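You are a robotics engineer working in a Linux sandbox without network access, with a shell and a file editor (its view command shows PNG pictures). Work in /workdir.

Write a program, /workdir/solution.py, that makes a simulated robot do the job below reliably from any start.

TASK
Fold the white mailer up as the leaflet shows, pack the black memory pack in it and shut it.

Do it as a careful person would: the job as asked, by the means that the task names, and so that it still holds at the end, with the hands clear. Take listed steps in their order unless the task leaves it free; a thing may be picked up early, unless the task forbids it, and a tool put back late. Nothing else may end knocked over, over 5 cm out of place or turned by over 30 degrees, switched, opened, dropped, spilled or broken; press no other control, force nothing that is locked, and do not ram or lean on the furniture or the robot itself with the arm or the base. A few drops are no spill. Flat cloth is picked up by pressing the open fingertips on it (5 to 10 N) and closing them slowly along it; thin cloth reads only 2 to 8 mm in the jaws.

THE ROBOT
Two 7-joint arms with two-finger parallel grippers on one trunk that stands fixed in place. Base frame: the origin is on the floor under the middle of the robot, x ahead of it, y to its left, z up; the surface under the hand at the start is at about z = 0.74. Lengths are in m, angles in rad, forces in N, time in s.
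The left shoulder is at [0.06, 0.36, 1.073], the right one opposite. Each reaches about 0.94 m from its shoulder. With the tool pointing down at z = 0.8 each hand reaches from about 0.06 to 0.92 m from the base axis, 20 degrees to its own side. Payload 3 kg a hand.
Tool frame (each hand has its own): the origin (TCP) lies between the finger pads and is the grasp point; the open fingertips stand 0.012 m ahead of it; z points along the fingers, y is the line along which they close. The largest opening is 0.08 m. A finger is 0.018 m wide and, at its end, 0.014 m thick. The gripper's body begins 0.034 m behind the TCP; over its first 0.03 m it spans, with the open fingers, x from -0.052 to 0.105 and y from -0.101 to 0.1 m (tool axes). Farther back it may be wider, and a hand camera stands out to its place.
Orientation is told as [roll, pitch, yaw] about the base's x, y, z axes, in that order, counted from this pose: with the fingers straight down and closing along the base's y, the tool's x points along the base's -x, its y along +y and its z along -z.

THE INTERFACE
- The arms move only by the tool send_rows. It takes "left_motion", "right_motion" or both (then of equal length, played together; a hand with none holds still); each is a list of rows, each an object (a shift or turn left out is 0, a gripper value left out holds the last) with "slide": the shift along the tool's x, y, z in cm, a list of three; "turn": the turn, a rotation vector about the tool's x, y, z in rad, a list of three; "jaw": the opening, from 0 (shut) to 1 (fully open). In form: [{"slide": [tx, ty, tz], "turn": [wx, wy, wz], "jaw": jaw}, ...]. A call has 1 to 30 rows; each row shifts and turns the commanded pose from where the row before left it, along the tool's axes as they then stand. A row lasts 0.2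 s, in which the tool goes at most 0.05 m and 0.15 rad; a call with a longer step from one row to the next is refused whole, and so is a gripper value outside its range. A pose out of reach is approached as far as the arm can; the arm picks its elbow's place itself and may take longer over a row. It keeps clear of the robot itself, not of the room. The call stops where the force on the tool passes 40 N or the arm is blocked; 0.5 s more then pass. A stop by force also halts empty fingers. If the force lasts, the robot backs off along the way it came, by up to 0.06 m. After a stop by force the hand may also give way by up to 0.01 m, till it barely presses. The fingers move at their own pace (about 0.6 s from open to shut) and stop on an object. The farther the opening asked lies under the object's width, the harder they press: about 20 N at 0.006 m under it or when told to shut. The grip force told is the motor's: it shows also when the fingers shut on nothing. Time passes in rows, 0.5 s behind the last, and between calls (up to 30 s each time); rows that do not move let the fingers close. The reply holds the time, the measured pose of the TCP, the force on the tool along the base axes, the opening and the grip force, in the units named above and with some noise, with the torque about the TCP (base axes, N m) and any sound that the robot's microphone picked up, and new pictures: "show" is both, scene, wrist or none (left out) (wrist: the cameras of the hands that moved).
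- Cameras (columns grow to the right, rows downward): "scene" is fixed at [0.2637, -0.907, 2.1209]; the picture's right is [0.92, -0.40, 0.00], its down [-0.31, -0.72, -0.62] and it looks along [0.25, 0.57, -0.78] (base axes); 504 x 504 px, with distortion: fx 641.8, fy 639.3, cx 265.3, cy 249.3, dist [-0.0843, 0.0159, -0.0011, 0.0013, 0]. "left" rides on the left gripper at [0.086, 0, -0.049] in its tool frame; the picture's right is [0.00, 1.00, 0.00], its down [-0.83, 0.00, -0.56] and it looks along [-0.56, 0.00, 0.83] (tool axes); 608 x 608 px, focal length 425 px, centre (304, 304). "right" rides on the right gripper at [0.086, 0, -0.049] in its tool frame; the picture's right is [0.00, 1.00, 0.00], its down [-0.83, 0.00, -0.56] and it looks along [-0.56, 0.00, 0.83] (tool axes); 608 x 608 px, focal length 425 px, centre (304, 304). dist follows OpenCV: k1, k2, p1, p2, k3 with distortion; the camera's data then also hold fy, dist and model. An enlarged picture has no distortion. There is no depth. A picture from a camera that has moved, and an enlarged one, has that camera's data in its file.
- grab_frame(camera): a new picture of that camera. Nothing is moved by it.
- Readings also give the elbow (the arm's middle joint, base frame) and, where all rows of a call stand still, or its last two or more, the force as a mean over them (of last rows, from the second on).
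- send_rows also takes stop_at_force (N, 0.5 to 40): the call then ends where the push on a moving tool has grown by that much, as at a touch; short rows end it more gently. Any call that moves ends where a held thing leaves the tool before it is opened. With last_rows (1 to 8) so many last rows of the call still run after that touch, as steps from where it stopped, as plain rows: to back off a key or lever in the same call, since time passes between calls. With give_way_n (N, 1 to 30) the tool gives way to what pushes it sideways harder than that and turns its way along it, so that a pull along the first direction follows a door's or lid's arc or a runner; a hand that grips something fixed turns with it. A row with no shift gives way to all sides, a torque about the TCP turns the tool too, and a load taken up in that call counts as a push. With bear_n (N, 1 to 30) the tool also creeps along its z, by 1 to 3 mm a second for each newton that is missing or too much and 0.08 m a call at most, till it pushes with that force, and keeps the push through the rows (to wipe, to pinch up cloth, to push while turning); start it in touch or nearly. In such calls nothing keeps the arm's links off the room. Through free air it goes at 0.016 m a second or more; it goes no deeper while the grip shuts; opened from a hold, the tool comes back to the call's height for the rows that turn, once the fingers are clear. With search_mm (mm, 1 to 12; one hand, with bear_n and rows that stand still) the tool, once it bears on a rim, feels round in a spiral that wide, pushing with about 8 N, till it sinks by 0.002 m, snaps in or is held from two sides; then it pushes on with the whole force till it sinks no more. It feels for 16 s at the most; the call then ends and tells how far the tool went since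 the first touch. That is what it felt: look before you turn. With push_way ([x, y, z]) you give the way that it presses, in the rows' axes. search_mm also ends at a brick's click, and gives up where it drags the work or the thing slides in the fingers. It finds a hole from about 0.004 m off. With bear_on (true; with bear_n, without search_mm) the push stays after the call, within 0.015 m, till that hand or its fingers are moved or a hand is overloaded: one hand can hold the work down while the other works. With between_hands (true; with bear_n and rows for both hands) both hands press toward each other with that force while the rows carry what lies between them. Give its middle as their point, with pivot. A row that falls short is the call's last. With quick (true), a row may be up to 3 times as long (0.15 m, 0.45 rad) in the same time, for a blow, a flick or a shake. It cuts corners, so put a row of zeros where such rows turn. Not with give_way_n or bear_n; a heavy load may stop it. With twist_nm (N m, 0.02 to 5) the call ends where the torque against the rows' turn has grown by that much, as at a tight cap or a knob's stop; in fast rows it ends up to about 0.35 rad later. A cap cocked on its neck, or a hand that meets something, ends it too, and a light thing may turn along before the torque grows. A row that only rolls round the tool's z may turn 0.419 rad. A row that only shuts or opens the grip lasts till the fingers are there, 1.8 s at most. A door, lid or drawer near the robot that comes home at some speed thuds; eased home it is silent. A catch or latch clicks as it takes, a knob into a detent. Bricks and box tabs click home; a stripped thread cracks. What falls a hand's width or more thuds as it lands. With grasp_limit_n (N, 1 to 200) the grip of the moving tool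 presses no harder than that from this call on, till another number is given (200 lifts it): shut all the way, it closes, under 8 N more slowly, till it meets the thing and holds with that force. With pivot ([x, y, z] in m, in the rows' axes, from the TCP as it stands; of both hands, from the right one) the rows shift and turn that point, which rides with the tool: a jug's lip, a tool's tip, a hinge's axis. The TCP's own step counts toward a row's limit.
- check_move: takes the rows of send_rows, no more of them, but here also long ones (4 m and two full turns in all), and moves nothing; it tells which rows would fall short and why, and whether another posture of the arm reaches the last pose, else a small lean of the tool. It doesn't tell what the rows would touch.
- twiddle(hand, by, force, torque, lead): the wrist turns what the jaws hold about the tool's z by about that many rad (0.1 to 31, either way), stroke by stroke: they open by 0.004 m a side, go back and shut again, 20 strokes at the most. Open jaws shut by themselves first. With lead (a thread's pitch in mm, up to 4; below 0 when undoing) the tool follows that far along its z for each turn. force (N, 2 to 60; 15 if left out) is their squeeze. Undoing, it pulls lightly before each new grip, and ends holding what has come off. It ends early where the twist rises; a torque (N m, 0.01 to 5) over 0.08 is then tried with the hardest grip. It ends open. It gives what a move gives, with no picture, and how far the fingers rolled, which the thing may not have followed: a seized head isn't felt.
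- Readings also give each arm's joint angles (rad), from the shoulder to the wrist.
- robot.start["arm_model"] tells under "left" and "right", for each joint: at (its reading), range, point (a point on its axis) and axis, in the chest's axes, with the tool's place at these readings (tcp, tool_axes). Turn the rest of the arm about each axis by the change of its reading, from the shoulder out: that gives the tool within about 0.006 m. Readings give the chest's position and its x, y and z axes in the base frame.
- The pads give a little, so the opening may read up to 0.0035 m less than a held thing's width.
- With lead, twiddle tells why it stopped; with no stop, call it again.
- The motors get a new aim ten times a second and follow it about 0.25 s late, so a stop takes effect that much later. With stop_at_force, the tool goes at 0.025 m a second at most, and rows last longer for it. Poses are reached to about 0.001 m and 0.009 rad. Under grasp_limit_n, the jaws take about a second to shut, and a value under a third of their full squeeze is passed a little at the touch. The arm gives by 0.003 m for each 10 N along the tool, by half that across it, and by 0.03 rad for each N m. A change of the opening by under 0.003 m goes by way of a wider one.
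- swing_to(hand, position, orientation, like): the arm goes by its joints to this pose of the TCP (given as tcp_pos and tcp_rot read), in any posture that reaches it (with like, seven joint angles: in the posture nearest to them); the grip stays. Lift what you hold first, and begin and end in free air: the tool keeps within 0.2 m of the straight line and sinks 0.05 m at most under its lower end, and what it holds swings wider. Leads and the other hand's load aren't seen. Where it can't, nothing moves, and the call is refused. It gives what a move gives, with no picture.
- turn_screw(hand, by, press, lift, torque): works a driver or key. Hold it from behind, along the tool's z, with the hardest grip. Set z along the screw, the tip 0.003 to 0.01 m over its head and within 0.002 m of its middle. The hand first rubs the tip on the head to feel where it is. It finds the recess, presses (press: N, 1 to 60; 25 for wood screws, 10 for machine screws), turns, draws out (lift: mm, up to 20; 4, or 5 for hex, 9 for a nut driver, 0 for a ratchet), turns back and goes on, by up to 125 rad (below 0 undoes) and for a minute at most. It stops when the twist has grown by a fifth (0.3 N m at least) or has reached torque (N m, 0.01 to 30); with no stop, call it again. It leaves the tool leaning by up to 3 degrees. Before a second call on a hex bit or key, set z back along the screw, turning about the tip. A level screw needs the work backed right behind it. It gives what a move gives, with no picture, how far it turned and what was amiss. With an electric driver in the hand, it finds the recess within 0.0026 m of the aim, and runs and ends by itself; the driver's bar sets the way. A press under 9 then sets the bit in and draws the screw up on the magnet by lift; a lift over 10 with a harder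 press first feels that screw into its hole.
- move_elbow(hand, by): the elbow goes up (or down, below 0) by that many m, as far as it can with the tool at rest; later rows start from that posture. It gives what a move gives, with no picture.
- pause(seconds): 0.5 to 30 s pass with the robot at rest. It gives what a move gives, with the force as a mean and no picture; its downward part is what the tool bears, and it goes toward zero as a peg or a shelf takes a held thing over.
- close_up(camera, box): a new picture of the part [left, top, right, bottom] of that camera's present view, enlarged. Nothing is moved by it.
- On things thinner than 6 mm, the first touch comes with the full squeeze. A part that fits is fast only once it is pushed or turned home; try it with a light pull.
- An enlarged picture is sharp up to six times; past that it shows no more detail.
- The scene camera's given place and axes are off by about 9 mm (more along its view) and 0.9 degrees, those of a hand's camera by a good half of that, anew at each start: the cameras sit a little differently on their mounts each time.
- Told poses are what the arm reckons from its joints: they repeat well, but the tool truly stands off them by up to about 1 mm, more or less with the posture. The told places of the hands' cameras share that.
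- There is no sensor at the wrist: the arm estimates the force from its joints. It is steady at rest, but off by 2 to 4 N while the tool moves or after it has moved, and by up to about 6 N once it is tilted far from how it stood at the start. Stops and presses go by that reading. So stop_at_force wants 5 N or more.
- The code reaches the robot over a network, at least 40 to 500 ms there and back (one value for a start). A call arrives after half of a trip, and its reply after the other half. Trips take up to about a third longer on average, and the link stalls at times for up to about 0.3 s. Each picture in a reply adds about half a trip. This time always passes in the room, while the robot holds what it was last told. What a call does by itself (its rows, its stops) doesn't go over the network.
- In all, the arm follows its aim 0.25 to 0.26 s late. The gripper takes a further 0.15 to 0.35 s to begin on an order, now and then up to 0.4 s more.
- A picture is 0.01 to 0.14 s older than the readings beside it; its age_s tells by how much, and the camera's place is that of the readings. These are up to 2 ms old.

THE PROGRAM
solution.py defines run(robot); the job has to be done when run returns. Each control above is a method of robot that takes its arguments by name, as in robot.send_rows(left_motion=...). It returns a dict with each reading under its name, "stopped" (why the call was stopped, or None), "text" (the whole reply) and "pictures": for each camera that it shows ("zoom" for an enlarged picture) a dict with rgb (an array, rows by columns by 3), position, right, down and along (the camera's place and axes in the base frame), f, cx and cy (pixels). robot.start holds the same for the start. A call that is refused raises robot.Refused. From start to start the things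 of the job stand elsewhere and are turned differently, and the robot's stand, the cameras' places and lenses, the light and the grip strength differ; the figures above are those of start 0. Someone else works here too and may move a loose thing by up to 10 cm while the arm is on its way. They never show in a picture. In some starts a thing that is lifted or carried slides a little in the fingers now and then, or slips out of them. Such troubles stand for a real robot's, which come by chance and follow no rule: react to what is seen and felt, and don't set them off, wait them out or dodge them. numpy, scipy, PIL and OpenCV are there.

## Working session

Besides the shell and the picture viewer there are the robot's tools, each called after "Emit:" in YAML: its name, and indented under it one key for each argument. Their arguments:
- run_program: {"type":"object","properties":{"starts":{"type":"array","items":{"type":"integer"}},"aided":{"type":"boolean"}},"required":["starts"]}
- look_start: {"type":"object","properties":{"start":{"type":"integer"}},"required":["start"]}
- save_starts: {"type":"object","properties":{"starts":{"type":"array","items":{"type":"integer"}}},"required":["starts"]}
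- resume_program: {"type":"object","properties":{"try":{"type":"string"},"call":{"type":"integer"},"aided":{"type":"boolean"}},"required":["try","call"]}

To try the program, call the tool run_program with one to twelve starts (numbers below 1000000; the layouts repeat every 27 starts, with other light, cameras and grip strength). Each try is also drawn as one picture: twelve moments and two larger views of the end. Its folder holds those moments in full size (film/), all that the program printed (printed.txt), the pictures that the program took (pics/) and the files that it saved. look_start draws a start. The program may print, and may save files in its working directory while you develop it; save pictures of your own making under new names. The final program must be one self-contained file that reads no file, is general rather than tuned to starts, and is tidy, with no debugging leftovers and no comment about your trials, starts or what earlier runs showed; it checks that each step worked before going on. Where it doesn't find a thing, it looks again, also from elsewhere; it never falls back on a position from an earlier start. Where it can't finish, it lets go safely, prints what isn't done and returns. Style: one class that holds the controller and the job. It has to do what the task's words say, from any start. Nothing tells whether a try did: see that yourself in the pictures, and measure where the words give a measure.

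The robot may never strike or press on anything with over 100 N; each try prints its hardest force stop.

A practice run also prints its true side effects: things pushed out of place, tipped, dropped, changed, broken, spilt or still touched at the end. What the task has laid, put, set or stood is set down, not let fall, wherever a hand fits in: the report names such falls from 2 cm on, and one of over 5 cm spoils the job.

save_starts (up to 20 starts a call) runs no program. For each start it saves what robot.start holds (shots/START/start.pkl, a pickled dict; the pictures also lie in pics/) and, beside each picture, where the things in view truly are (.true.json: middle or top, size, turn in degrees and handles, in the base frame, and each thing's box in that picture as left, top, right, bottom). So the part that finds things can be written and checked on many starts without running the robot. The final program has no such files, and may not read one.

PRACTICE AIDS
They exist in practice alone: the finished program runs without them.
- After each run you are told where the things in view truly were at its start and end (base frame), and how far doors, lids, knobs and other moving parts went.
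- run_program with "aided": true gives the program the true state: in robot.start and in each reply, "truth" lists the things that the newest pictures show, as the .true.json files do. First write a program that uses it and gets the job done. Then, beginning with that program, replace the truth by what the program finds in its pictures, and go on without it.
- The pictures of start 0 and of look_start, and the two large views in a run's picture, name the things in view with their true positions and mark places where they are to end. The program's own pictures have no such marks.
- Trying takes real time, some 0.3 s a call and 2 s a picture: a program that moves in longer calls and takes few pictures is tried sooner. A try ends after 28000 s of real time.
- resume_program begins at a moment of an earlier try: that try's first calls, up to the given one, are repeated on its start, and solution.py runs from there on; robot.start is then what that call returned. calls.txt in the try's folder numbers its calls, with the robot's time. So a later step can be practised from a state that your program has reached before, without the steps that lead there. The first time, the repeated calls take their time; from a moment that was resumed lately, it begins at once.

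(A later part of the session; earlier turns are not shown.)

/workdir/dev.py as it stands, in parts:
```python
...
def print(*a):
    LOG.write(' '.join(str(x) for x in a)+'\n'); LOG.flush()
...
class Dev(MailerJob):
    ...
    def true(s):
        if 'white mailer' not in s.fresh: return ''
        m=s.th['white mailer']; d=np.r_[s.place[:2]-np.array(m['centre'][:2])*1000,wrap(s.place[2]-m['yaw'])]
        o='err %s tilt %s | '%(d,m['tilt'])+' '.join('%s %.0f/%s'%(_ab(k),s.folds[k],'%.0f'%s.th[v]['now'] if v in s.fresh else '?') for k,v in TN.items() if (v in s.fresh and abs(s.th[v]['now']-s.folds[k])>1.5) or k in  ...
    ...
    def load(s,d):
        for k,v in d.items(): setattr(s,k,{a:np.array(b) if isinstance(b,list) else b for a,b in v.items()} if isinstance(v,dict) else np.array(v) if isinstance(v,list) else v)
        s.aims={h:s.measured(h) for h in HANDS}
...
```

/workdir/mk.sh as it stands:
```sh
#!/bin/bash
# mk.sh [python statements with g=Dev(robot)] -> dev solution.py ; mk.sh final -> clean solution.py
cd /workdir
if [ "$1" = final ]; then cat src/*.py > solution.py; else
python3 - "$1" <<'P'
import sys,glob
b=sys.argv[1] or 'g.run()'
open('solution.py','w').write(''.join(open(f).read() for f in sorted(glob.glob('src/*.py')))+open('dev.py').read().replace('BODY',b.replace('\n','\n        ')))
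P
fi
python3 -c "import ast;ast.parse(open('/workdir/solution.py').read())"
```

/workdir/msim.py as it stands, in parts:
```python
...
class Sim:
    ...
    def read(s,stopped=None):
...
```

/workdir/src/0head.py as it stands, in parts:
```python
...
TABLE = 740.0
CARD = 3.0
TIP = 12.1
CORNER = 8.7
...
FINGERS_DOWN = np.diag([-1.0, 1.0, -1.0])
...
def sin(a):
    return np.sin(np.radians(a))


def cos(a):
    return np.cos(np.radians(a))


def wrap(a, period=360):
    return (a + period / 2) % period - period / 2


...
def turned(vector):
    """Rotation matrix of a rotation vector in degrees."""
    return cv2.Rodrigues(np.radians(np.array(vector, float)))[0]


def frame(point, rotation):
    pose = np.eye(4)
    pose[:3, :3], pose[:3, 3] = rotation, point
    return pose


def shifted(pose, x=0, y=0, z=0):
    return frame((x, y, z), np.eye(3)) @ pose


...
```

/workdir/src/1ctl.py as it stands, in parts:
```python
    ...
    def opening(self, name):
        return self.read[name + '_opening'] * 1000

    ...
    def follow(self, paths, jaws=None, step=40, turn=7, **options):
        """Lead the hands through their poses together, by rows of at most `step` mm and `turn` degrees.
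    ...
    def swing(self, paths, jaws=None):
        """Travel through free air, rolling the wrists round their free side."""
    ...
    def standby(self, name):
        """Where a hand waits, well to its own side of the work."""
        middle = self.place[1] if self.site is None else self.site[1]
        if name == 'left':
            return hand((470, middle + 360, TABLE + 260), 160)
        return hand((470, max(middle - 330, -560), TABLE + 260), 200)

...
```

```bash
cd /workdir; grep -n "raise_front_wall" runs/038_start0/trace.txt | cut -c1-200 | head -60
```

```text
59:84 155 raise_front_wall:771 A[   0.1 -207.2  199.4] F[ 3. -1. -0.] j44 B[-155.8  305.3  260.8] F[-2.  0.  0.] j80
60:85 159 raise_front_wall:772 A[  -0.2 -207.1  199.5] F[ 2. -0.  1.] j44 B[-1.1  3.3 47.3] F[ 1. -1.  1.] j80
62:88 162 raise_front_wall:774 A[  -0.1 -207.3  199.5] F[ 1. -0.  2.] j44 B[-1.2  2.9 10.4] F[-1.  0.  1.] j80
63:89 163 raise_front_wall:774 A[  -0.1 -207.2  199.5] F[ 1. -1.  1.] j44 B[-0.6  3.4  6.7] F[-1.  2. 11.] j80
64:90 164 raise_front_wall:774 A[  -0.3 -207.2  199.6] F[ 1. -1.  1.] j44 B[-0.6  3.4  6.6] F[-5.  2. 16.] j80
65:91 165 raise_front_wall:774 A[  -0.3 -207.5  199.5] F[ 1. -1.  1.] j44 B[-0.6  3.4  6.6] F[-2.  0. 16.] j80
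66:92 167 raise_front_wall:775 A[  -0.1 -128.2   39.1] F[ 0. -0.  0.] j44 B[-0.6  3.4  6.6] F[-2.  0. 18.] j80
67:93 169 raise_front_wall:776 A[   0.6 -125.1    0.8] F[-1. -1.  4.] j44 B[-0.5  3.4  6.6] F[-2. -0. 18.] j80
68:94 170 raise_front_wall:777 A[   1.1 -124.1    1. ] F[-0. -2.  4.] j44 B[-0.5  3.4  6.6] F[-2. -0. 18.] j80
69:95 172 raise_front_wall:778 A[   0.8 -119.7    1.4] F[ -1. -12.   7.] j43 B[-0.5  3.5  6.6] F[-2. -0. 17.] j80
70:96 174 raise_front_wall:779 A[   1.2 -118.7    4.9] F[ 1. -9.  2.] j44 B[-0.5  4.2  6.6] F[-2.  1. 17.] j80
71:97 176 raise_front_wall:780 A[  -0.6 -116.6    4.9] F[  1. -11.   3.] j44 B[-0.5  4.3  6.6] F[-2.  1. 17.] j80
72:98 180 raise_front_wall:781 A[ -0.9 -97.3  28.1] F[ 1. -1. -0.] j44 B[0.  6.6 6.8] F[-2.  5. 17.] j80
73:99 183 raise_front_wall:782 A[ -1.3 -98.8  27.2] F[ 1. -1.  1.] j44 B[0.  6.5 6.8] F[-1.  5. 17.] j80
74:100 184 raise_front_wall:783 A[ -1.2 -98.8  27.2] F[ 1. -1.  1.] j44 B[-0.6 36.9 16.4] F[-1. -1.  1.] j80
75:101 185 raise_front_wall:784 A[ -1.2 -98.7  27.2] F[ 1. -1.  0.] j44 B[-0.6 37.  10.5] F[-1. -2.  2.] j80
76:102 187 raise_front_wall:784 A[ -1.4 -98.6  27.3] F[ 0. -0.  1.] j44 B[-0.3 37.3  6.7] F[-4. -1. 12.] j80
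77:103 188 raise_front_wall:784 A[ -1.4 -98.7  27.3] F[ 0. -1.  1.] j44 B[-0.4 37.3  6.7] F[-2. -1. 16.] j80
78:104 189 raise_front_wall:784 A[ -1.4 -98.7  27.4] F[ 0. -0.  1.] j44 B[-0.4 37.3  6.6] F[-2. -1. 18.] j80
79:105 193 raise_front_wall:785 A[ -1.  -25.3  21. ] F[ 2. -2. -1.] j44 B[-0.4 37.3  6.6] F[-2. -0. 18.] j80
80:106 202 raise_front_wall:787 A[ -1.  -25.5  21.2] F[ 1. -2.  0.] j44 B[-0.4 37.3  6.6] F[-2. -0. 18.] j80
81:107 205 raise_front_wall:788 A[ -1.8 -82.   83.3] F[ 1. -0.  0.] j44 B[-0.3 37.3  6.6] F[-2.  0. 18.] j80
82:108 206 raise_front_wall:790 A[ -1.5 -81.7  83.2] F[ 1. -1.  0.] j44 B[-1.6 37.2 60.5] F[ 0. -0.  1.] j80
85:113 214 raise_front_wall:771 A[  -0.3 -207.3  199.2] F[ 0.  0. -1.] j44 B[-65.1 124.5 284.8] F[-1.  2.  1.] j80
86:114 217 raise_front_wall:772 A[  -0.5 -207.1  199.5] F[ 1. -0. -0.] j44 B[-1.3  2.4 47.1] F[ 0. -2.  2.] j80
88:117 220 raise_front_wall:774 A[  -0.4 -207.2  199.4] F[ 1. -1. -0.] j44 B[-1.5  2.5 10. ] F[-1. -2.  1.] j80
89:118 221 raise_front_wall:774 A[  -0.5 -207.2  199.5] F[ 1. -1. -0.] j44 B[-1.2  3.2  6.7] F[-5. -0. 10.] j80
90:119 222 raise_front_wall:774 A[  -0.7 -207.3  199.6] F[ 0. -1.  0.] j44 B[-1.2  3.2  6.6] F[-7.  1. 18.] j80
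91:120 223 raise_front_wall:774 A[  -0.5 -207.3  199.5] F[ 0. -1. -0.] j44 B[-1.2  3.2  6.6] F[-1. -2. 17.] j80
92:121 225 raise_front_wall:775 A[   0. -128.   39.] F[ 3.  1. -0.] j44 B[-1.2  3.2  6.6] F[-1. -2. 17.] j80
93:122 226 raise_front_wall:776 A[   0.1 -124.6    0.8] F[ 1. -0.  2.] j44 B[-1.3  3.2  6.6] F[-0. -2. 17.] j80
94:123 228 raise_front_wall:777 A[   0.9 -125.2    0.8] F[-0. -6.  6.] j44 B[-1.2  3.2  6.6] F[ 0. -2. 16.] j80
95:124 230 raise_front_wall:778 A[   1.4 -120.3    1.1] F[ -0. -11.   9.] j44 B[-1.2  3.2  6.6] F[ 1. -2. 16.] j80
96:125 231 raise_front_wall:779 A[   1.2 -119.6    1.1] F[2. 1. 1.] j44 B[-1.4  3.7  6.9] F[-1. -1.  3.] j80
107:138 258 raise_front_wall:771 A[   0.8 -208.6  200. ] F[ 1. -0. -0.] j44 B[-66.7 125.7 283.8] F[ 0. -0.  2.] j80
108:139 260 raise_front_wall:772 A[   0.5 -208.8  199.9] F[ 0. -0. -0.] j44 B[ 0.6  4.2 46. ] F[ 1. -1.  2.] j80
110:142 263 raise_front_wall:774 A[   0.6 -208.9  199.9] F[-0. -1. -1.] j44 B[0.4 3.5 9.5] F[-0. -1.  1.] j80
111:143 264 raise_front_wall:774 A[   0.4 -208.9  200. ] F[ 1. -1. -0.] j44 B[0.5 3.5 6.7] F[-5. -0. 14.] j80
112:144 265 raise_front_wall:774 A[   0.4 -208.9  200. ] F[ 1. -1. -0.] j44 B[0.5 3.5 6.6] F[-3. -1. 18.] j80
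113:145 266 raise_front_wall:774 A[   0.4 -208.9  200. ] F[ 1. -1. -0.] j44 B[0.5 3.5 6.6] F[-2. -1. 18.] j80
114:146 268 raise_front_wall:775 A[   1.2 -128.6   39.8] F[ 2. -0. -1.] j44 B[0.6 3.6 6.6] F[-2. -2. 18.] j80
115:147 270 raise_front_wall:776 A[   1.6 -125.7    1.1] F[ 3. -0.  0.] j44 B[0.6 3.6 6.6] F[-2. -1. 19.] j80
116:148 271 raise_front_wall:777 A[   2.1 -125.2    0.9] F[ 3. -1.  2.] j44 B[0.6 3.6 6.6] F[-2. -1. 18.] j80
117:149 273 raise_front_wall:778 A[   2.1 -120.2    1.1] F[  1. -10.   4.] j44 B[0.6 3.6 6.6] F[-2. -0. 18.] j80
118:150 275 raise_front_wall:779 A[   1.8 -119.1    4.5] F[ 3. -8. -0.] j44 B[0.6 4.  6.6] F[-3.  1. 19.] j80
119:151 277 raise_front_wall:780 A[   0.5 -115.4    5. ] F[-0.  0.  2.] j44 B[0.5 3.7 6.9] F[-1.  0.  3.] j80
```

```bash
cd /workdir; ls runs/038_start0 runs/038_start4; grep -n -i "40 N\|hardest" runs/038_start0/calls.txt runs/038_start0/printed.txt | cut -c1-250 | head; sed -n 120,128p runs/038_start0/calls.txt | cut -c1-250; grep -n "turn_blank" runs/038_start4/trace.txt | cut -c1-150 | head -42
```

```text
runs/038_start0:
calls.txt
film
film.png
log.txt
pics
printed.txt
solution.py
states.txt
trace.txt

runs/038_start4:
calls.txt
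film
film.png
log.txt
pics
printed.txt
solution.py
states.txt
trace.txt
120 223.1 s send_rows
121 224.8 s send_rows
122 226.5 s send_rows
123 227.6 s send_rows
124 229.9 s send_rows
125 231.2 s send_rows
126 232.9 s send_rows
127 235.8 s send_rows
128 237.6 s send_rows
36:49 78 turn_blank:672 A[100.  233.   70.1] F[ 3.  2. -2.] j80 B[-166.6  -72.3   69.4] F[ 0. -1. -1.] j80
38:53 82 turn_blank:675 A[100.3 234.8  23.4] F[ 2.  2. -2.] j14 B[-165.7  -72.1   19.9] F[-0. -1. -1.] j0
66:91 152 turn_blank:672 A[100.6 233.7  68.7] F[ 2.  3. -0.] j80 B[-168.2  -72.2   69.3] F[ 0. -2.  0.] j80
68:95 156 turn_blank:675 A[101.  233.6  11.3] F[2. 1. 2.] j0 B[-167.9  -72.    11.7] F[-0. -1. -0.] j0
69:96 157 turn_blank:676 A[100.2 233.6   0.7] F[1. 1. 3.] j0 B[-167.6  -72.5    0.9] F[ 0. -2.  1.] j0
70:97 159 turn_blank:677 A[ 97.4 230.3   0.2] F[ 2.  2. -1.] j0 B[-164.9  -69.8    0.4] F[-1. -1.  1.] j0
98:135 228 turn_blank:672 A[100.  232.8  69.1] F[ 2.  2. -2.] j80 B[-167.   -71.3   69. ] F[ 1. -2.  2.] j80
100:139 231 turn_blank:675 A[100.7 233.2  11.8] F[ 3.  0. -1.] j0 B[-167.9  -71.5   11.2] F[ 0. -2. -2.] j0
101:140 233 turn_blank:676 A[100.  233.    0.3] F[ 2.  2. -0.] j0 B[-167.1  -71.4    0.6] F[-1. -0. -0.] j0
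102:141 234 turn_blank:677 A[ 92.2 225.    0.2] F[2. 2. 2.] j0 B[-158.9  -63.5    0.7] F[-1. -0.  2.] j0
103:142 240 turn_blank:678 A[216.   77.8   1.2] F[ 3.  1. -0.] j0 B[-168.1   68.5    0.7] F[ 1. -3. -1.] j0
131:180 309 turn_blank:672 A[100.2 233.7 142.3] F[0. 2. 0.] j80 B[-163.7  -74.3  142.4] F[-0. -2. -1.] j80
132:181 310 turn_blank:672 A[100.3 233.3  68.3] F[ 2.  2. -2.] j80 B[-164.3  -74.3   69.5] F[ 0. -1.  0.] j80
134:185 315 turn_blank:675 A[100.5 233.6  10.7] F[1. 4. 0.] j0 B[-163.8  -74.6   10.9] F[ 0. -1.  1.] j0
135:186 316 turn_blank:676 A[100.6 233.8   0.2] F[2. 4. 0.] j0 B[-164.3  -74.5    0.6] F[ 1.  0. -0.] j0
136:187 318 turn_blank:677 A[ 92.3 225.7   0.2] F[2. 3. 0.] j0 B[-155.9  -66.     0.5] F[-1. -2. -0.] j0
137:188 319 turn_blank:678 A[100.9 226.    0.3] F[ 1.  4. -2.] j0 B[-159.3  -56.     0.9] F[-2. -2.  1.] j0
165:226 389 turn_blank:672 A[ 99.4 234.  142.3] F[-0.  3. -2.] j80 B[-163.3  -73.6  142.4] F[ 0. -1.  2.] j80
166:227 391 turn_blank:672 A[100.  233.1  68.9] F[ 1.  3. -2.] j80 B[-163.6  -74.5   68.6] F[ 0. -0. -0.] j80
168:231 394 turn_blank:675 A[ 99.5 233.1  10.7] F[ 1.  2. -2.] j0 B[-163.8  -74.2   11. ] F[-0.  0.  0.] j0
169:232 396 turn_blank:676 A[ 99.7 232.9   0.3] F[-1.  4. -0.] j0 B[-163.5  -74.3    0.5] F[ 0. -1.  2.] j0
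170:233 397 turn_blank:677 A[ 91.4 225.3   0.2] F[ 0.  3. -1.] j0 B[-156.   -66.8    0.4] F[-1. -1.  5.] j0
171:234 399 turn_blank:678 A[ 99.1 227.4   1.2] F[ 4.  8. -2.] j0 B[-159.7  -61.5    1.3] F[-5. -3.  2.] j13
199:272 471 turn_blank:672 A[ 99.9 233.5 106.3] F[-1.  4.  0.] j80 B[-161.4  -72.   105.1] F[-0.  0.  0.] j80
200:273 472 turn_blank:672 A[ 99.8 233.8  69. ] F[-2.  2. -2.] j80 B[-162.2  -71.5   68.7] F[ 2. -1.  1.] j80
202:277 476 turn_blank:675 A[ 99.6 233.1  11. ] F[-2.  2. -0.] j0 B[-161.8  -71.9   10.4] F[1. 1. 1.] j0
203:278 477 turn_blank:676 A[ 99.6 233.8   0.5] F[-1.  3. -2.] j0 B[-162.1  -71.5    0.4] F[ 1. -2.  3.] j0
204:279 478 turn_blank:677 A[ 91.5 226.5   0.3] F[2. 7. 0.] j0 B[-155.5  -65.2    0.5] F[-5. -5.  3.] j0
205:280 482 turn_blank:678 A[128.2 240.7   0.1] F[4. 7. 0.] j0 B[-167.6  -10.2    1.6] F[-5. -4.  0.] j13
233:318 553 turn_blank:672 A[ 99.7 233.9  68.2] F[-1.  3.  0.] j80 B[-161.9  -71.5   68.6] F[ 1. -0.  2.] j80
235:322 557 turn_blank:675 A[ 99.8 232.5  10.7] F[-2.  2.  0.] j0 B[-161.9  -72.     9.8] F[1. 0. 1.] j0
236:323 558 turn_blank:676 A[100.  232.4   0.2] F[1. 3. 2.] j0 B[-162.2  -72.4    0.5] F[ 1. -1.  5.] j0
237:324 559 turn_blank:677 A[ 98.9 230.7   1.9] F[ 4.  1. -1.] j2 B[-160.3  -70.5    0.4] F[ 1. -0.  2.] j0
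265:362 629 turn_blank:672 A[100.1 233.3  70.1] F[ 0.  3. -0.] j80 B[-163.7  -74.2   69.9] F[ 1.  1. -0.] j80
267:366 632 turn_blank:675 A[100.5 233.1  11.6] F[1. 2. 0.] j0 B[-164.6  -74.7   12. ] F[ 1. -0.  0.] j0
268:367 634 turn_blank:676 A[ 99.9 233.8   0.7] F[-2.  4. -1.] j0 B[-164.3  -74.2    1. ] F[-0.  1.  0.] j0
269:368 635 turn_blank:677 A[ 91.1 225.4   0.3] F[ 0.  4. -3.] j0 B[-155.9  -66.7    0.4] F[ 0. -1. -0.] j0
270:369 642 turn_blank:678 A[122.7 260.5   0.6] F[ 0.  3. -1.] j0 B[-168.8   12.9    0.5] F[ 0. -1. -1.] j0
271:370 645 turn_blank:678 A[133.  273.1   0.1] F[ 0.  3. -2.] j0 B[-172.9   43.8    0.5] F[-3. -4.  2.] j0
272:371 646 turn_blank:680 A[ 95.6 229.3   1.3] F[-2.  2. -2.] j0 B[-160.4  -69.1    1.5] F[ 0. -0. -2.] j0
273:372 647 turn_blank:681 A[ 95.7 230.1  59.6] F[-2.  1.  0.] j0 B[-160.2  -69.4   60. ] F[0. 1. 1.] j0
```

```bash
cd /workdir; for s in 4 22 26; do echo $s; grep "raise_front_wall:7\(7[5-9]\|8[01]\)" runs/038_start$s/trace.txt | cut -c1-150 | head -21; done; sed -n 1,60p msim.py | cut -c1-220
```

```text
4
405 707 raise_front_wall:775 A[  -0.3 -128.3   39.4] F[-0. -0. -0.] j44 B[1.2 4.5 6.6] F[-1.  1. 13.] j80
406 709 raise_front_wall:776 A[   1.5 -124.1    0.6] F[1. 0. 1.] j44 B[1.2 4.5 6.6] F[-1.  1. 13.] j80
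407 710 raise_front_wall:777 A[   1.8 -123.5    0.5] F[-1. -1.  2.] j44 B[1.2 4.5 6.6] F[-0.  1. 13.] j80
408 712 raise_front_wall:778 A[   2.3 -120.4    0.7] F[ -2. -14.   6.] j43 B[1.1 5.1 6.7] F[-0.  2. 13.] j80
409 714 raise_front_wall:779 A[   2.3 -119.5    0.5] F[-1.  1.  2.] j44 B[1.1 4.9 7. ] F[-1.  2. -1.] j80
430 750 raise_front_wall:775 A[   0.1 -129.2   39.5] F[-1.  1.  1.] j44 B[0.1 4.8 6.7] F[ 1.  1. 12.] j80
431 752 raise_front_wall:776 A[   1.4 -126.3    1.1] F[-1.  0.  1.] j44 B[0.1 4.8 6.7] F[ 1. -1. 12.] j80
432 753 raise_front_wall:777 A[   1.1 -125.2    0.8] F[ 1. -0. -1.] j44 B[0.1 4.8 6.7] F[ 0. -1. 12.] j80
433 755 raise_front_wall:778 A[   1.6 -120.2    0.6] F[ 0. -9.  0.] j44 B[0.1 5.9 6.6] F[-2.  3. 13.] j80
434 757 raise_front_wall:779 A[   2.2 -119.6    4.4] F[ 3. -4. -1.] j44 B[0.2 6.2 6.6] F[-2.  3. 13.] j80
435 759 raise_front_wall:780 A[   0.4 -117.2    4.5] F[-0. -8.  3.] j44 B[0.3 6.5 6.5] F[-1.  5. 12.] j80
436 762 raise_front_wall:781 A[   0.6 -100.8   28. ] F[ 1. -7. -0.] j44 B[0.6 7.3 6.6] F[ 0.  7. 13.] j80
22
104 186 raise_front_wall:775 A[  -1.  -129.7   39.1] F[-1.  2. -2.] j44 B[-0.3  3.8  6.5] F[-2. -3. 18.] j80
105 188 raise_front_wall:776 A[  -0.5 -125.9    0.4] F[-0.  1. -2.] j44 B[-0.3  3.8  6.5] F[-2. -3. 17.] j80
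106 189 raise_front_wall:777 A[   0.6 -125.9    0.7] F[-1.  1.  0.] j44 B[-0.3  3.8  6.5] F[-2. -4. 17.] j80
107 191 raise_front_wall:778 A[   0.5 -120.     0.7] F[-1. -7.  3.] j44 B[-0.2  4.   6.5] F[-2. -3. 16.] j80
108 193 raise_front_wall:779 A[   0.6 -119.2    4.3] F[ 1. -3. -1.] j44 B[-0.1  4.4  6.5] F[-1. -2. 15.] j80
109 195 raise_front_wall:780 A[  -2.  -116.6    4.3] F[-3. -7.  3.] j44 B[-0.1  4.4  6.5] F[-1. -2. 14.] j80
110 196 raise_front_wall:781 A[  -1.7 -114.8    3.7] F[-1.  1. -2.] j44 B[0.2 5.4 6.8] F[-0.  1.  7.] j80
131 234 raise_front_wall:775 A[  -0.3 -129.    39.2] F[-4.  3. -2.] j44 B[0.2 4.  6.3] F[-2. -3. 18.] j80
132 236 raise_front_wall:776 A[   0.7 -125.7    0.5] F[ 0.  1. -1.] j44 B[0.2 4.  6.3] F[-3. -3. 19.] j80
133 237 raise_front_wall:777 A[   1.9 -125.4    0.3] F[-1. -0. -1.] j44 B[0.2 4.  6.3] F[-2. -3. 18.] j80
134 239 raise_front_wall:778 A[   1.4 -120.2    0.3] F[-2. -9.  4.] j44 B[0.3 4.  6.3] F[-2. -3. 18.] j80
135 241 raise_front_wall:779 A[   1.8 -119.3    4.5] F[ 0. -6.  0.] j44 B[0.3 4.1 6.3] F[-3. -2. 17.] j80
136 243 raise_front_wall:780 A[  -0.3 -117.1    4.8] F[-1. -8.  3.] j44 B[0.4 4.1 6.3] F[-2. -2. 17.] j80
137 244 raise_front_wall:781 A[   0.6 -116.7    4.7] F[-1.  2. -1.] j44 B[0.8 4.6 7.1] F[-0. -2.  2.] j80
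158 280 raise_front_wall:775 A[  -0.  -129.4   40.2] F[-1.  2. -0.] j44 B[-0.3  4.   6.6] F[-3. -3. 18.] j80
159 282 raise_front_wall:776 A[   0.5 -125.8    0.9] F[-1.  1. -2.] j44 B[-0.3  4.   6.6] F[-3. -2. 16.] j80
160 283 raise_front_wall:777 A[   0.9 -125.2    0.5] F[ 1.  1. -1.] j44 B[-0.3  4.   6.6] F[-3. -2. 16.] j80
161 285 raise_front_wall:778 A[   0.5 -120.     0.8] F[-1. -8.  3.] j44 B[-0.3  4.   6.6] F[-2. -2. 15.] j80
162 287 raise_front_wall:779 A[   0.7 -119.2    4.2] F[-1. -5. -0.] j44 B[-0.2  4.5  6.6] F[-1. -1. 14.] j80
163 289 raise_front_wall:780 A[  -1.2 -116.6    4.5] F[-3. -8.  3.] j44 B[-0.2  4.5  6.6] F[-2. -1. 14.] j80
164 293 raise_front_wall:781 A[ -0.4 -99.1  27.7] F[-0.  3. -2.] j44 B[-0.   6.3  6.6] F[-1.  3. 13.] j80
26
77 161 raise_front_wall:775 A[  -0.3 -128.2   39.6] F[ 0. -2.  0.] j44 B[-0.2  3.7  6.6] F[-2. -1. 16.] j79
78 163 raise_front_wall:776 A[   0.5 -126.     0.5] F[-0. -2.  0.] j44 B[-0.2  3.7  6.6] F[-1. -1. 13.] j79
79 164 raise_front_wall:777 A[   1.  -125.2    0.3] F[-1. -3.  3.] j44 B[-0.2  3.7  6.6] F[-2. -0. 14.] j79
80 167 raise_front_wall:778 A[   1.4 -120.5    0.5] F[ -3. -14.   6.] j43 B[-0.1  4.4  6.6] F[-2.  1. 14.] j80
81 169 raise_front_wall:779 A[   1.6 -119.6    4.1] F[  2. -12.   3.] j44 B[-0.1  4.9  6.7] F[-1.  2. 14.] j80
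82 171 raise_front_wall:780 A[  -0.9 -117.5    4.4] F[ -1. -14.   4.] j44 B[-0.   5.1  6.7] F[-1.  2. 14.] j80
83 175 raise_front_wall:781 A[ -1.3 -98.2  27.8] F[-1. -2. -0.] j44 B[0.1 6.1 6.8] F[-2.  5. 14.] j80
106 227 raise_front_wall:775 A[   1.  -204.6  195.8] F[ 1. -0. -1.] j44 B[0.4 4.5 7.5] F[ 0. -0.  0.] j80
127 271 raise_front_wall:775 A[   0.4 -131.    40.4] F[ 1. -2. -0.] j44 B[0.6 4.4 6.6] F[-3. -0. 15.] j80
128 273 raise_front_wall:776 A[   1.3 -127.7    2. ] F[ 1. -0.  1.] j44 B[0.6 4.4 6.6] F[-3.  0. 16.] j80
129 274 raise_front_wall:777 A[   2.5 -126.2    1.8] F[-0. -1.  0.] j44 B[0.6 4.4 6.6] F[-3.  0. 16.] j80
130 277 raise_front_wall:778 A[   2.6 -121.3    1.6] F[-1. -2. -0.] j44 B[0.3 4.8 7. ] F[-2. -1.  0.] j80
"""Own approximate model of the mailer and two floating hands (dev only)."""
import numpy as np, mujoco, cv2, pickle
from scipy.spatial.transform import Rotation as Rot
R0=np.diag([-1.,1.,-1.])
def mir(p,su=1,sv=1): return [(su*a,sv*b) for a,b in p]
def rect(a,b,c,d): return [(a,c),(b,c),(b,d),(a,d)]
EAR=[(90,59.5),(139,59.5),(142.7,63.5),(142.7,92),(117.5,106),(90,107.7)]
WING=[(82,112.5),(89,113.2),(96.2,117),(104.5,124.2),(111.8,133.2),(116.8,141),(126,158.2),(126,197.5),(82.8,213)]
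TUCK=[(-77.2,219.2),(77.2,219.2)]+[(56.2+21*np.cos(a),245+21*np.sin(a)) for a in np.linspace(0,np.pi/2,5)]+[(-56.2-21*np.cos(a),245+21*np.sin(a)) for a in np.linspace(np.pi/2,0,5)]
P={'base':(None,(0,0),None,0,[rect(-85,85,-56.5,56.5)]+[mir(r,s) for s in(1,-1) for r in(rect(89.2,93.2,-56.5,56.5),rect(85,89.2,-18,18),rect(85,89.2,41.5,56.5),rect(85,89.2,-56.5,-41.5))]),
 'front wall':('base',(0,-56.5),(0,-1),181,[rect(-90.5,90.5,-109.5,-56.5)]),
 'back wall':('base',(0,56.5),(0,1),181,[rect(-90.5,90.5,56.5,109.6)]),
 'lid':('back wall',(0,109.6),(0,1),165,[rect(-82.5,82.5,109.6,219.2)]),
 'tuck flap':('lid',(0,219.2),(0,1),154,[TUCK])}
for n,s in(('right',1),('left',-1)):
    P[n+' front ear']=('front wall',(90*s,-83),(s,0),48,[mir(EAR,s,-1)])
    P[n+' back ear']=('back wall',(90*s,83),(s,0),48,[mir(EAR,s)])
    P[n+' outer wall']=('base',(93.2*s,0),(s,0),113,[mir(rect(93.2,146.3,-58.2,58.2),s)])
    P[n+' wall top']=(n+' outer wall',(146.3*s,0),(s,0),108,[mir(rect(146.3,153.2,-54,54),s)])
    P[n+' inner wall']=(n+' wall top',(153.2*s,0),(s,0),108,[mir(q,s) for q in([(153.2,-54),(204.5,-51),(204.5,51),(153.2,54)],rect(204.5,207.6,19,40),rect(204.5,207.6,-40,-19))])
    P[n+' lid wing']=('lid',(82*s,160),(s,0),100,[mir(WING,s)])
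HAND={'body':[(x*a,y*b,z) for x,y,z in((17,97,-34),(24,102,-45),(31.6,102,-85),(31.6,60,-104)) for a in(1,-1) for b in(1,-1)],
 'side':[(x,y,z) for x in(-52,-30) for y in(-16,16) for z in(-44,-86)],
 'cam':[(x,y,z) for x in(72,109) for y in(-21,21) for z in(-47,-85)],
 'mount':[(x,y,z) for x in(30,90) for y in(-10,10) for z in(-85,-100)],
 'wrist':[(46*np.cos(a),46*np.sin(a),z) for a in np.arange(12)*np.pi/6 for z in(-104,-270)]}
FING=[(x*a,y,z) for x,w,z in((8.7,11.5,12.1),(8.9,17,-6),(10.5,26,-36)) for a in(1,-1) for y in(0,w)]
from scipy.spatial import ConvexHull
HULL={k:np.unique(ConvexHull(np.array(v,float)).equations.round(5),axis=0) for k,v in HAND.items()}
def _edges(v):
    v=np.array(v,float); return np.vstack([np.linspace(v[a],v[b],12) for t in ConvexHull(v).simplices for a,b in((t[0],t[1]),(t[1],t[2]),(t[0],t[2]))])
HP=np.unique(np.vstack([_edges(v) for v in HAND.values()]).round(0),axis=0)[::3]
def _samp(n):
    out=[]
    for q in P[n][4]:
        q=np.array(q,float)
        for a,b in zip(q,np.roll(q,1,0)): out+=list(np.linspace(a,b,int(np.linalg.norm(a-b)/5)+2))
        out+=[(x,y) for x in np.arange(q[:,0].min(),q[:,0].max(),12) for y in np.arange(q[:,1].min(),q[:,1].max(),12) if cv2.pointPolygonTest(q.astype('f4'),(x,y),False)>0]
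    out=np.array(out)-P[n][1]; return np.vstack([np.c_[out,np.full(len(out),z)] for z in(-1.5,1.5)])
SAMP={n:_samp(n) for n in P if n!='base'}
def build(pose,mu,pack,edge):
    meshes=[]
    def mesh(v):
        meshes.append('<mesh name="m%d" vertex="%s"/>'%(len(meshes),' '.join('%.5f'%(x/1000) for p in v for x in p))); return 'm%d'%(len(meshes)-1)
    def body(n):
        par,o,d,L,polys=P[n]
        if par is None: s='<body name="base" pos="%g %g 0.7415" euler="0 0 %g"><freejoint/>'%pose
        else:
            po=P[par][1]; s='<body name="%s" pos="%g %g 0"><joint name="%s" axis="%g %g 0" damping="%g" armature="2e-5"/>'%(n,(o[0]-po[0])/1000,(o[1]-po[1])/1000,n,d[1],-d[0],L*4e-5)
        for q in polys:
            q=np.array(q,float)-o; lo,hi=q.min(0),q.max(0)
            if len(q)==4 and len(set(q[:,0].round(3)))==2 and len(set(q[:,1].round(3)))==2:
                s+='<geom class="card" type="box" pos="%g %g 0" size="%g %g 0.0015"/>'%(*((lo+hi)/2000),*((hi-lo)/2000))
            else: s+='<geom class="card" type="mesh" mesh="%s"/>'%mesh([(a,b,z) for a,b in q for z in(-1.5,1.5)])
        return s+''.join(body(k) for k in P if P[k][0]==n)+'</body>'
    hands=act=eq=''
    for h in('left','right'):
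        hands+='<body name="%s" gravcomp="1"><inertial pos="0 0 0" mass="1" diaginertia=".01 .01 .01"/>'%h
        for i,(t,ax) in enumerate([('slide','1 0 0'),('slide','0 1 0'),('slide','0 0 1'),('hinge','0 0 1'),('hinge','0 1 0'),('hinge','1 0 0')]):
            k=2400 if i<3 else 33
```

```bash
cd /workdir; mkdir -p ex; cat > ex/e1.py <<'E'
m=g.th['white mailer']; g.place=np.r_[np.array(m['centre'][:2])*1000,m['yaw']]; print(g.place)
name='right' if g.place[1]<0 else 'left'; other='left' if name=='right' else 'right'
g.side=1 if name=='right' else -1
g.swing({other:[g.standby(other)]})
def tryit(paths,jaws=None,**k):
    try: g.follow(paths,jaws,**k); return 0
    except RuntimeError as e: return 1
for jaw in (0,2):
    n=0
    for rep in range(3):
        p=g.standby(other)
        n+=tryit({other:[p]*4},{other:60})
        n+=tryit({other:[shifted(p,10*sin(40*k),10*cos(40*k),0) for k in range(29)]},{other:jaw})
    print('free air jaw',jaw,'stops',n,g.opening(other))
tryit({other:[p]*4},{other:80})
cam=wrap(g.place[2]+90-180,90)+180
def pose(skew,lean,roll,jaw):
    c=cam+skew
    R=turned((0,0,c-180))@FINGERS_DOWN@turned((0,-lean,0))@turned((roll,0,0))
    pts=[np.array((sx*CORNER,sy*(jaw/2+w),TIP)) for sx in(1,-1) for sy in(1,-1) for w in (0,11.5)]
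    low=min((R@q)[2] for q in pts)
    return frame((g.place[0],g.place[1],TABLE+CARD-low),R)
for var in [(0,25,0,80,17),(20,25,0,80,17),(0,0,0,80,17),(0,0,0,4,17),(0,25,0,4,17),(10,20,10,20,17),(0,25,0,60,17),(0,25,0,80,10),(0,-20,0,60,17)]:
    P=pose(*var[:4]); N=var[4]; n=0; fs=[]
    g.swing({name:[shifted(P,z=30)]},{name:var[3]})
    tryit({name:[shifted(P,z=3)]},step=15); f0=np.array(g.read[name+'_force'])
    for rep in range(4):
        n+=tryit({name:[shifted(P,z=-N/2.6)]},step=2); fs.append(round(g.read[name+'_force'][2]-f0[2]))
        n+=10*tryit({name:[shifted(P,9*sin(24*k)*(rep%2),9*sin(24*k)*(1-rep%2),-N/2.6) for k in range(1,31)],other:[shifted(p,30*sin(36*k),0,0) for k in range(1,31)]})
    print('VAR',var,'stops',n,fs)
    tryit({name:[shifted(P,z=30)]},step=15)
E
./mk.sh "$(cat ex/e1.py)"; python3 - <<'E'
import json
for s in range(27):
    t=json.load(open(f'/workdir/shots/{s}/pics/000_scene.true.json')) if False else None
E
ls shots/0 shots/0/pics; cat lay.py | head -20
```

```text
shots/0:
pics
start.pkl

shots/0/pics:
000_left.json
000_left.png
000_left.true.json
000_right.json
000_right.png
000_right.true.json
000_scene.json
000_scene.png
000_scene.true.json
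import json,glob,numpy as np
for n in range(27):
    th={}
    oth=[]
    for f in glob.glob(f'shots/{n}/pics/*.true.json'):
        for t in json.load(open(f))['things']:
            th[t['name']]=t
            if 'mailer' not in t['name'] and 'pack' not in t['name'] and 'centre' in t: oth.append((t['name'],t['centre']))
    m=th.get('white mailer'); p=th.get('black memory pack'); s=th.get('steel stick')
    a=np.radians(m['yaw']); v=np.array([-np.sin(a),np.cos(a)]); c=np.array(m['centre'][:2]); b=c+v*0.078
    o=min(oth,key=lambda o:o[1][1]) if oth else None
    e=s['centre'][0]-0.238 if s else np.nan
    print(n,'c',c.round(3),'yaw %4.0f'%m['yaw'],'bbox',b.round(3),'edge %.3f'%e,'b-edge %.3f'%(b[0]-e),'stick y %.3f'%(s['centre'][1] if s else np.nan),'pack',p and (p['centre'][:2],p['yaw']),o and (o[0][:8],o[1][:2]))
```

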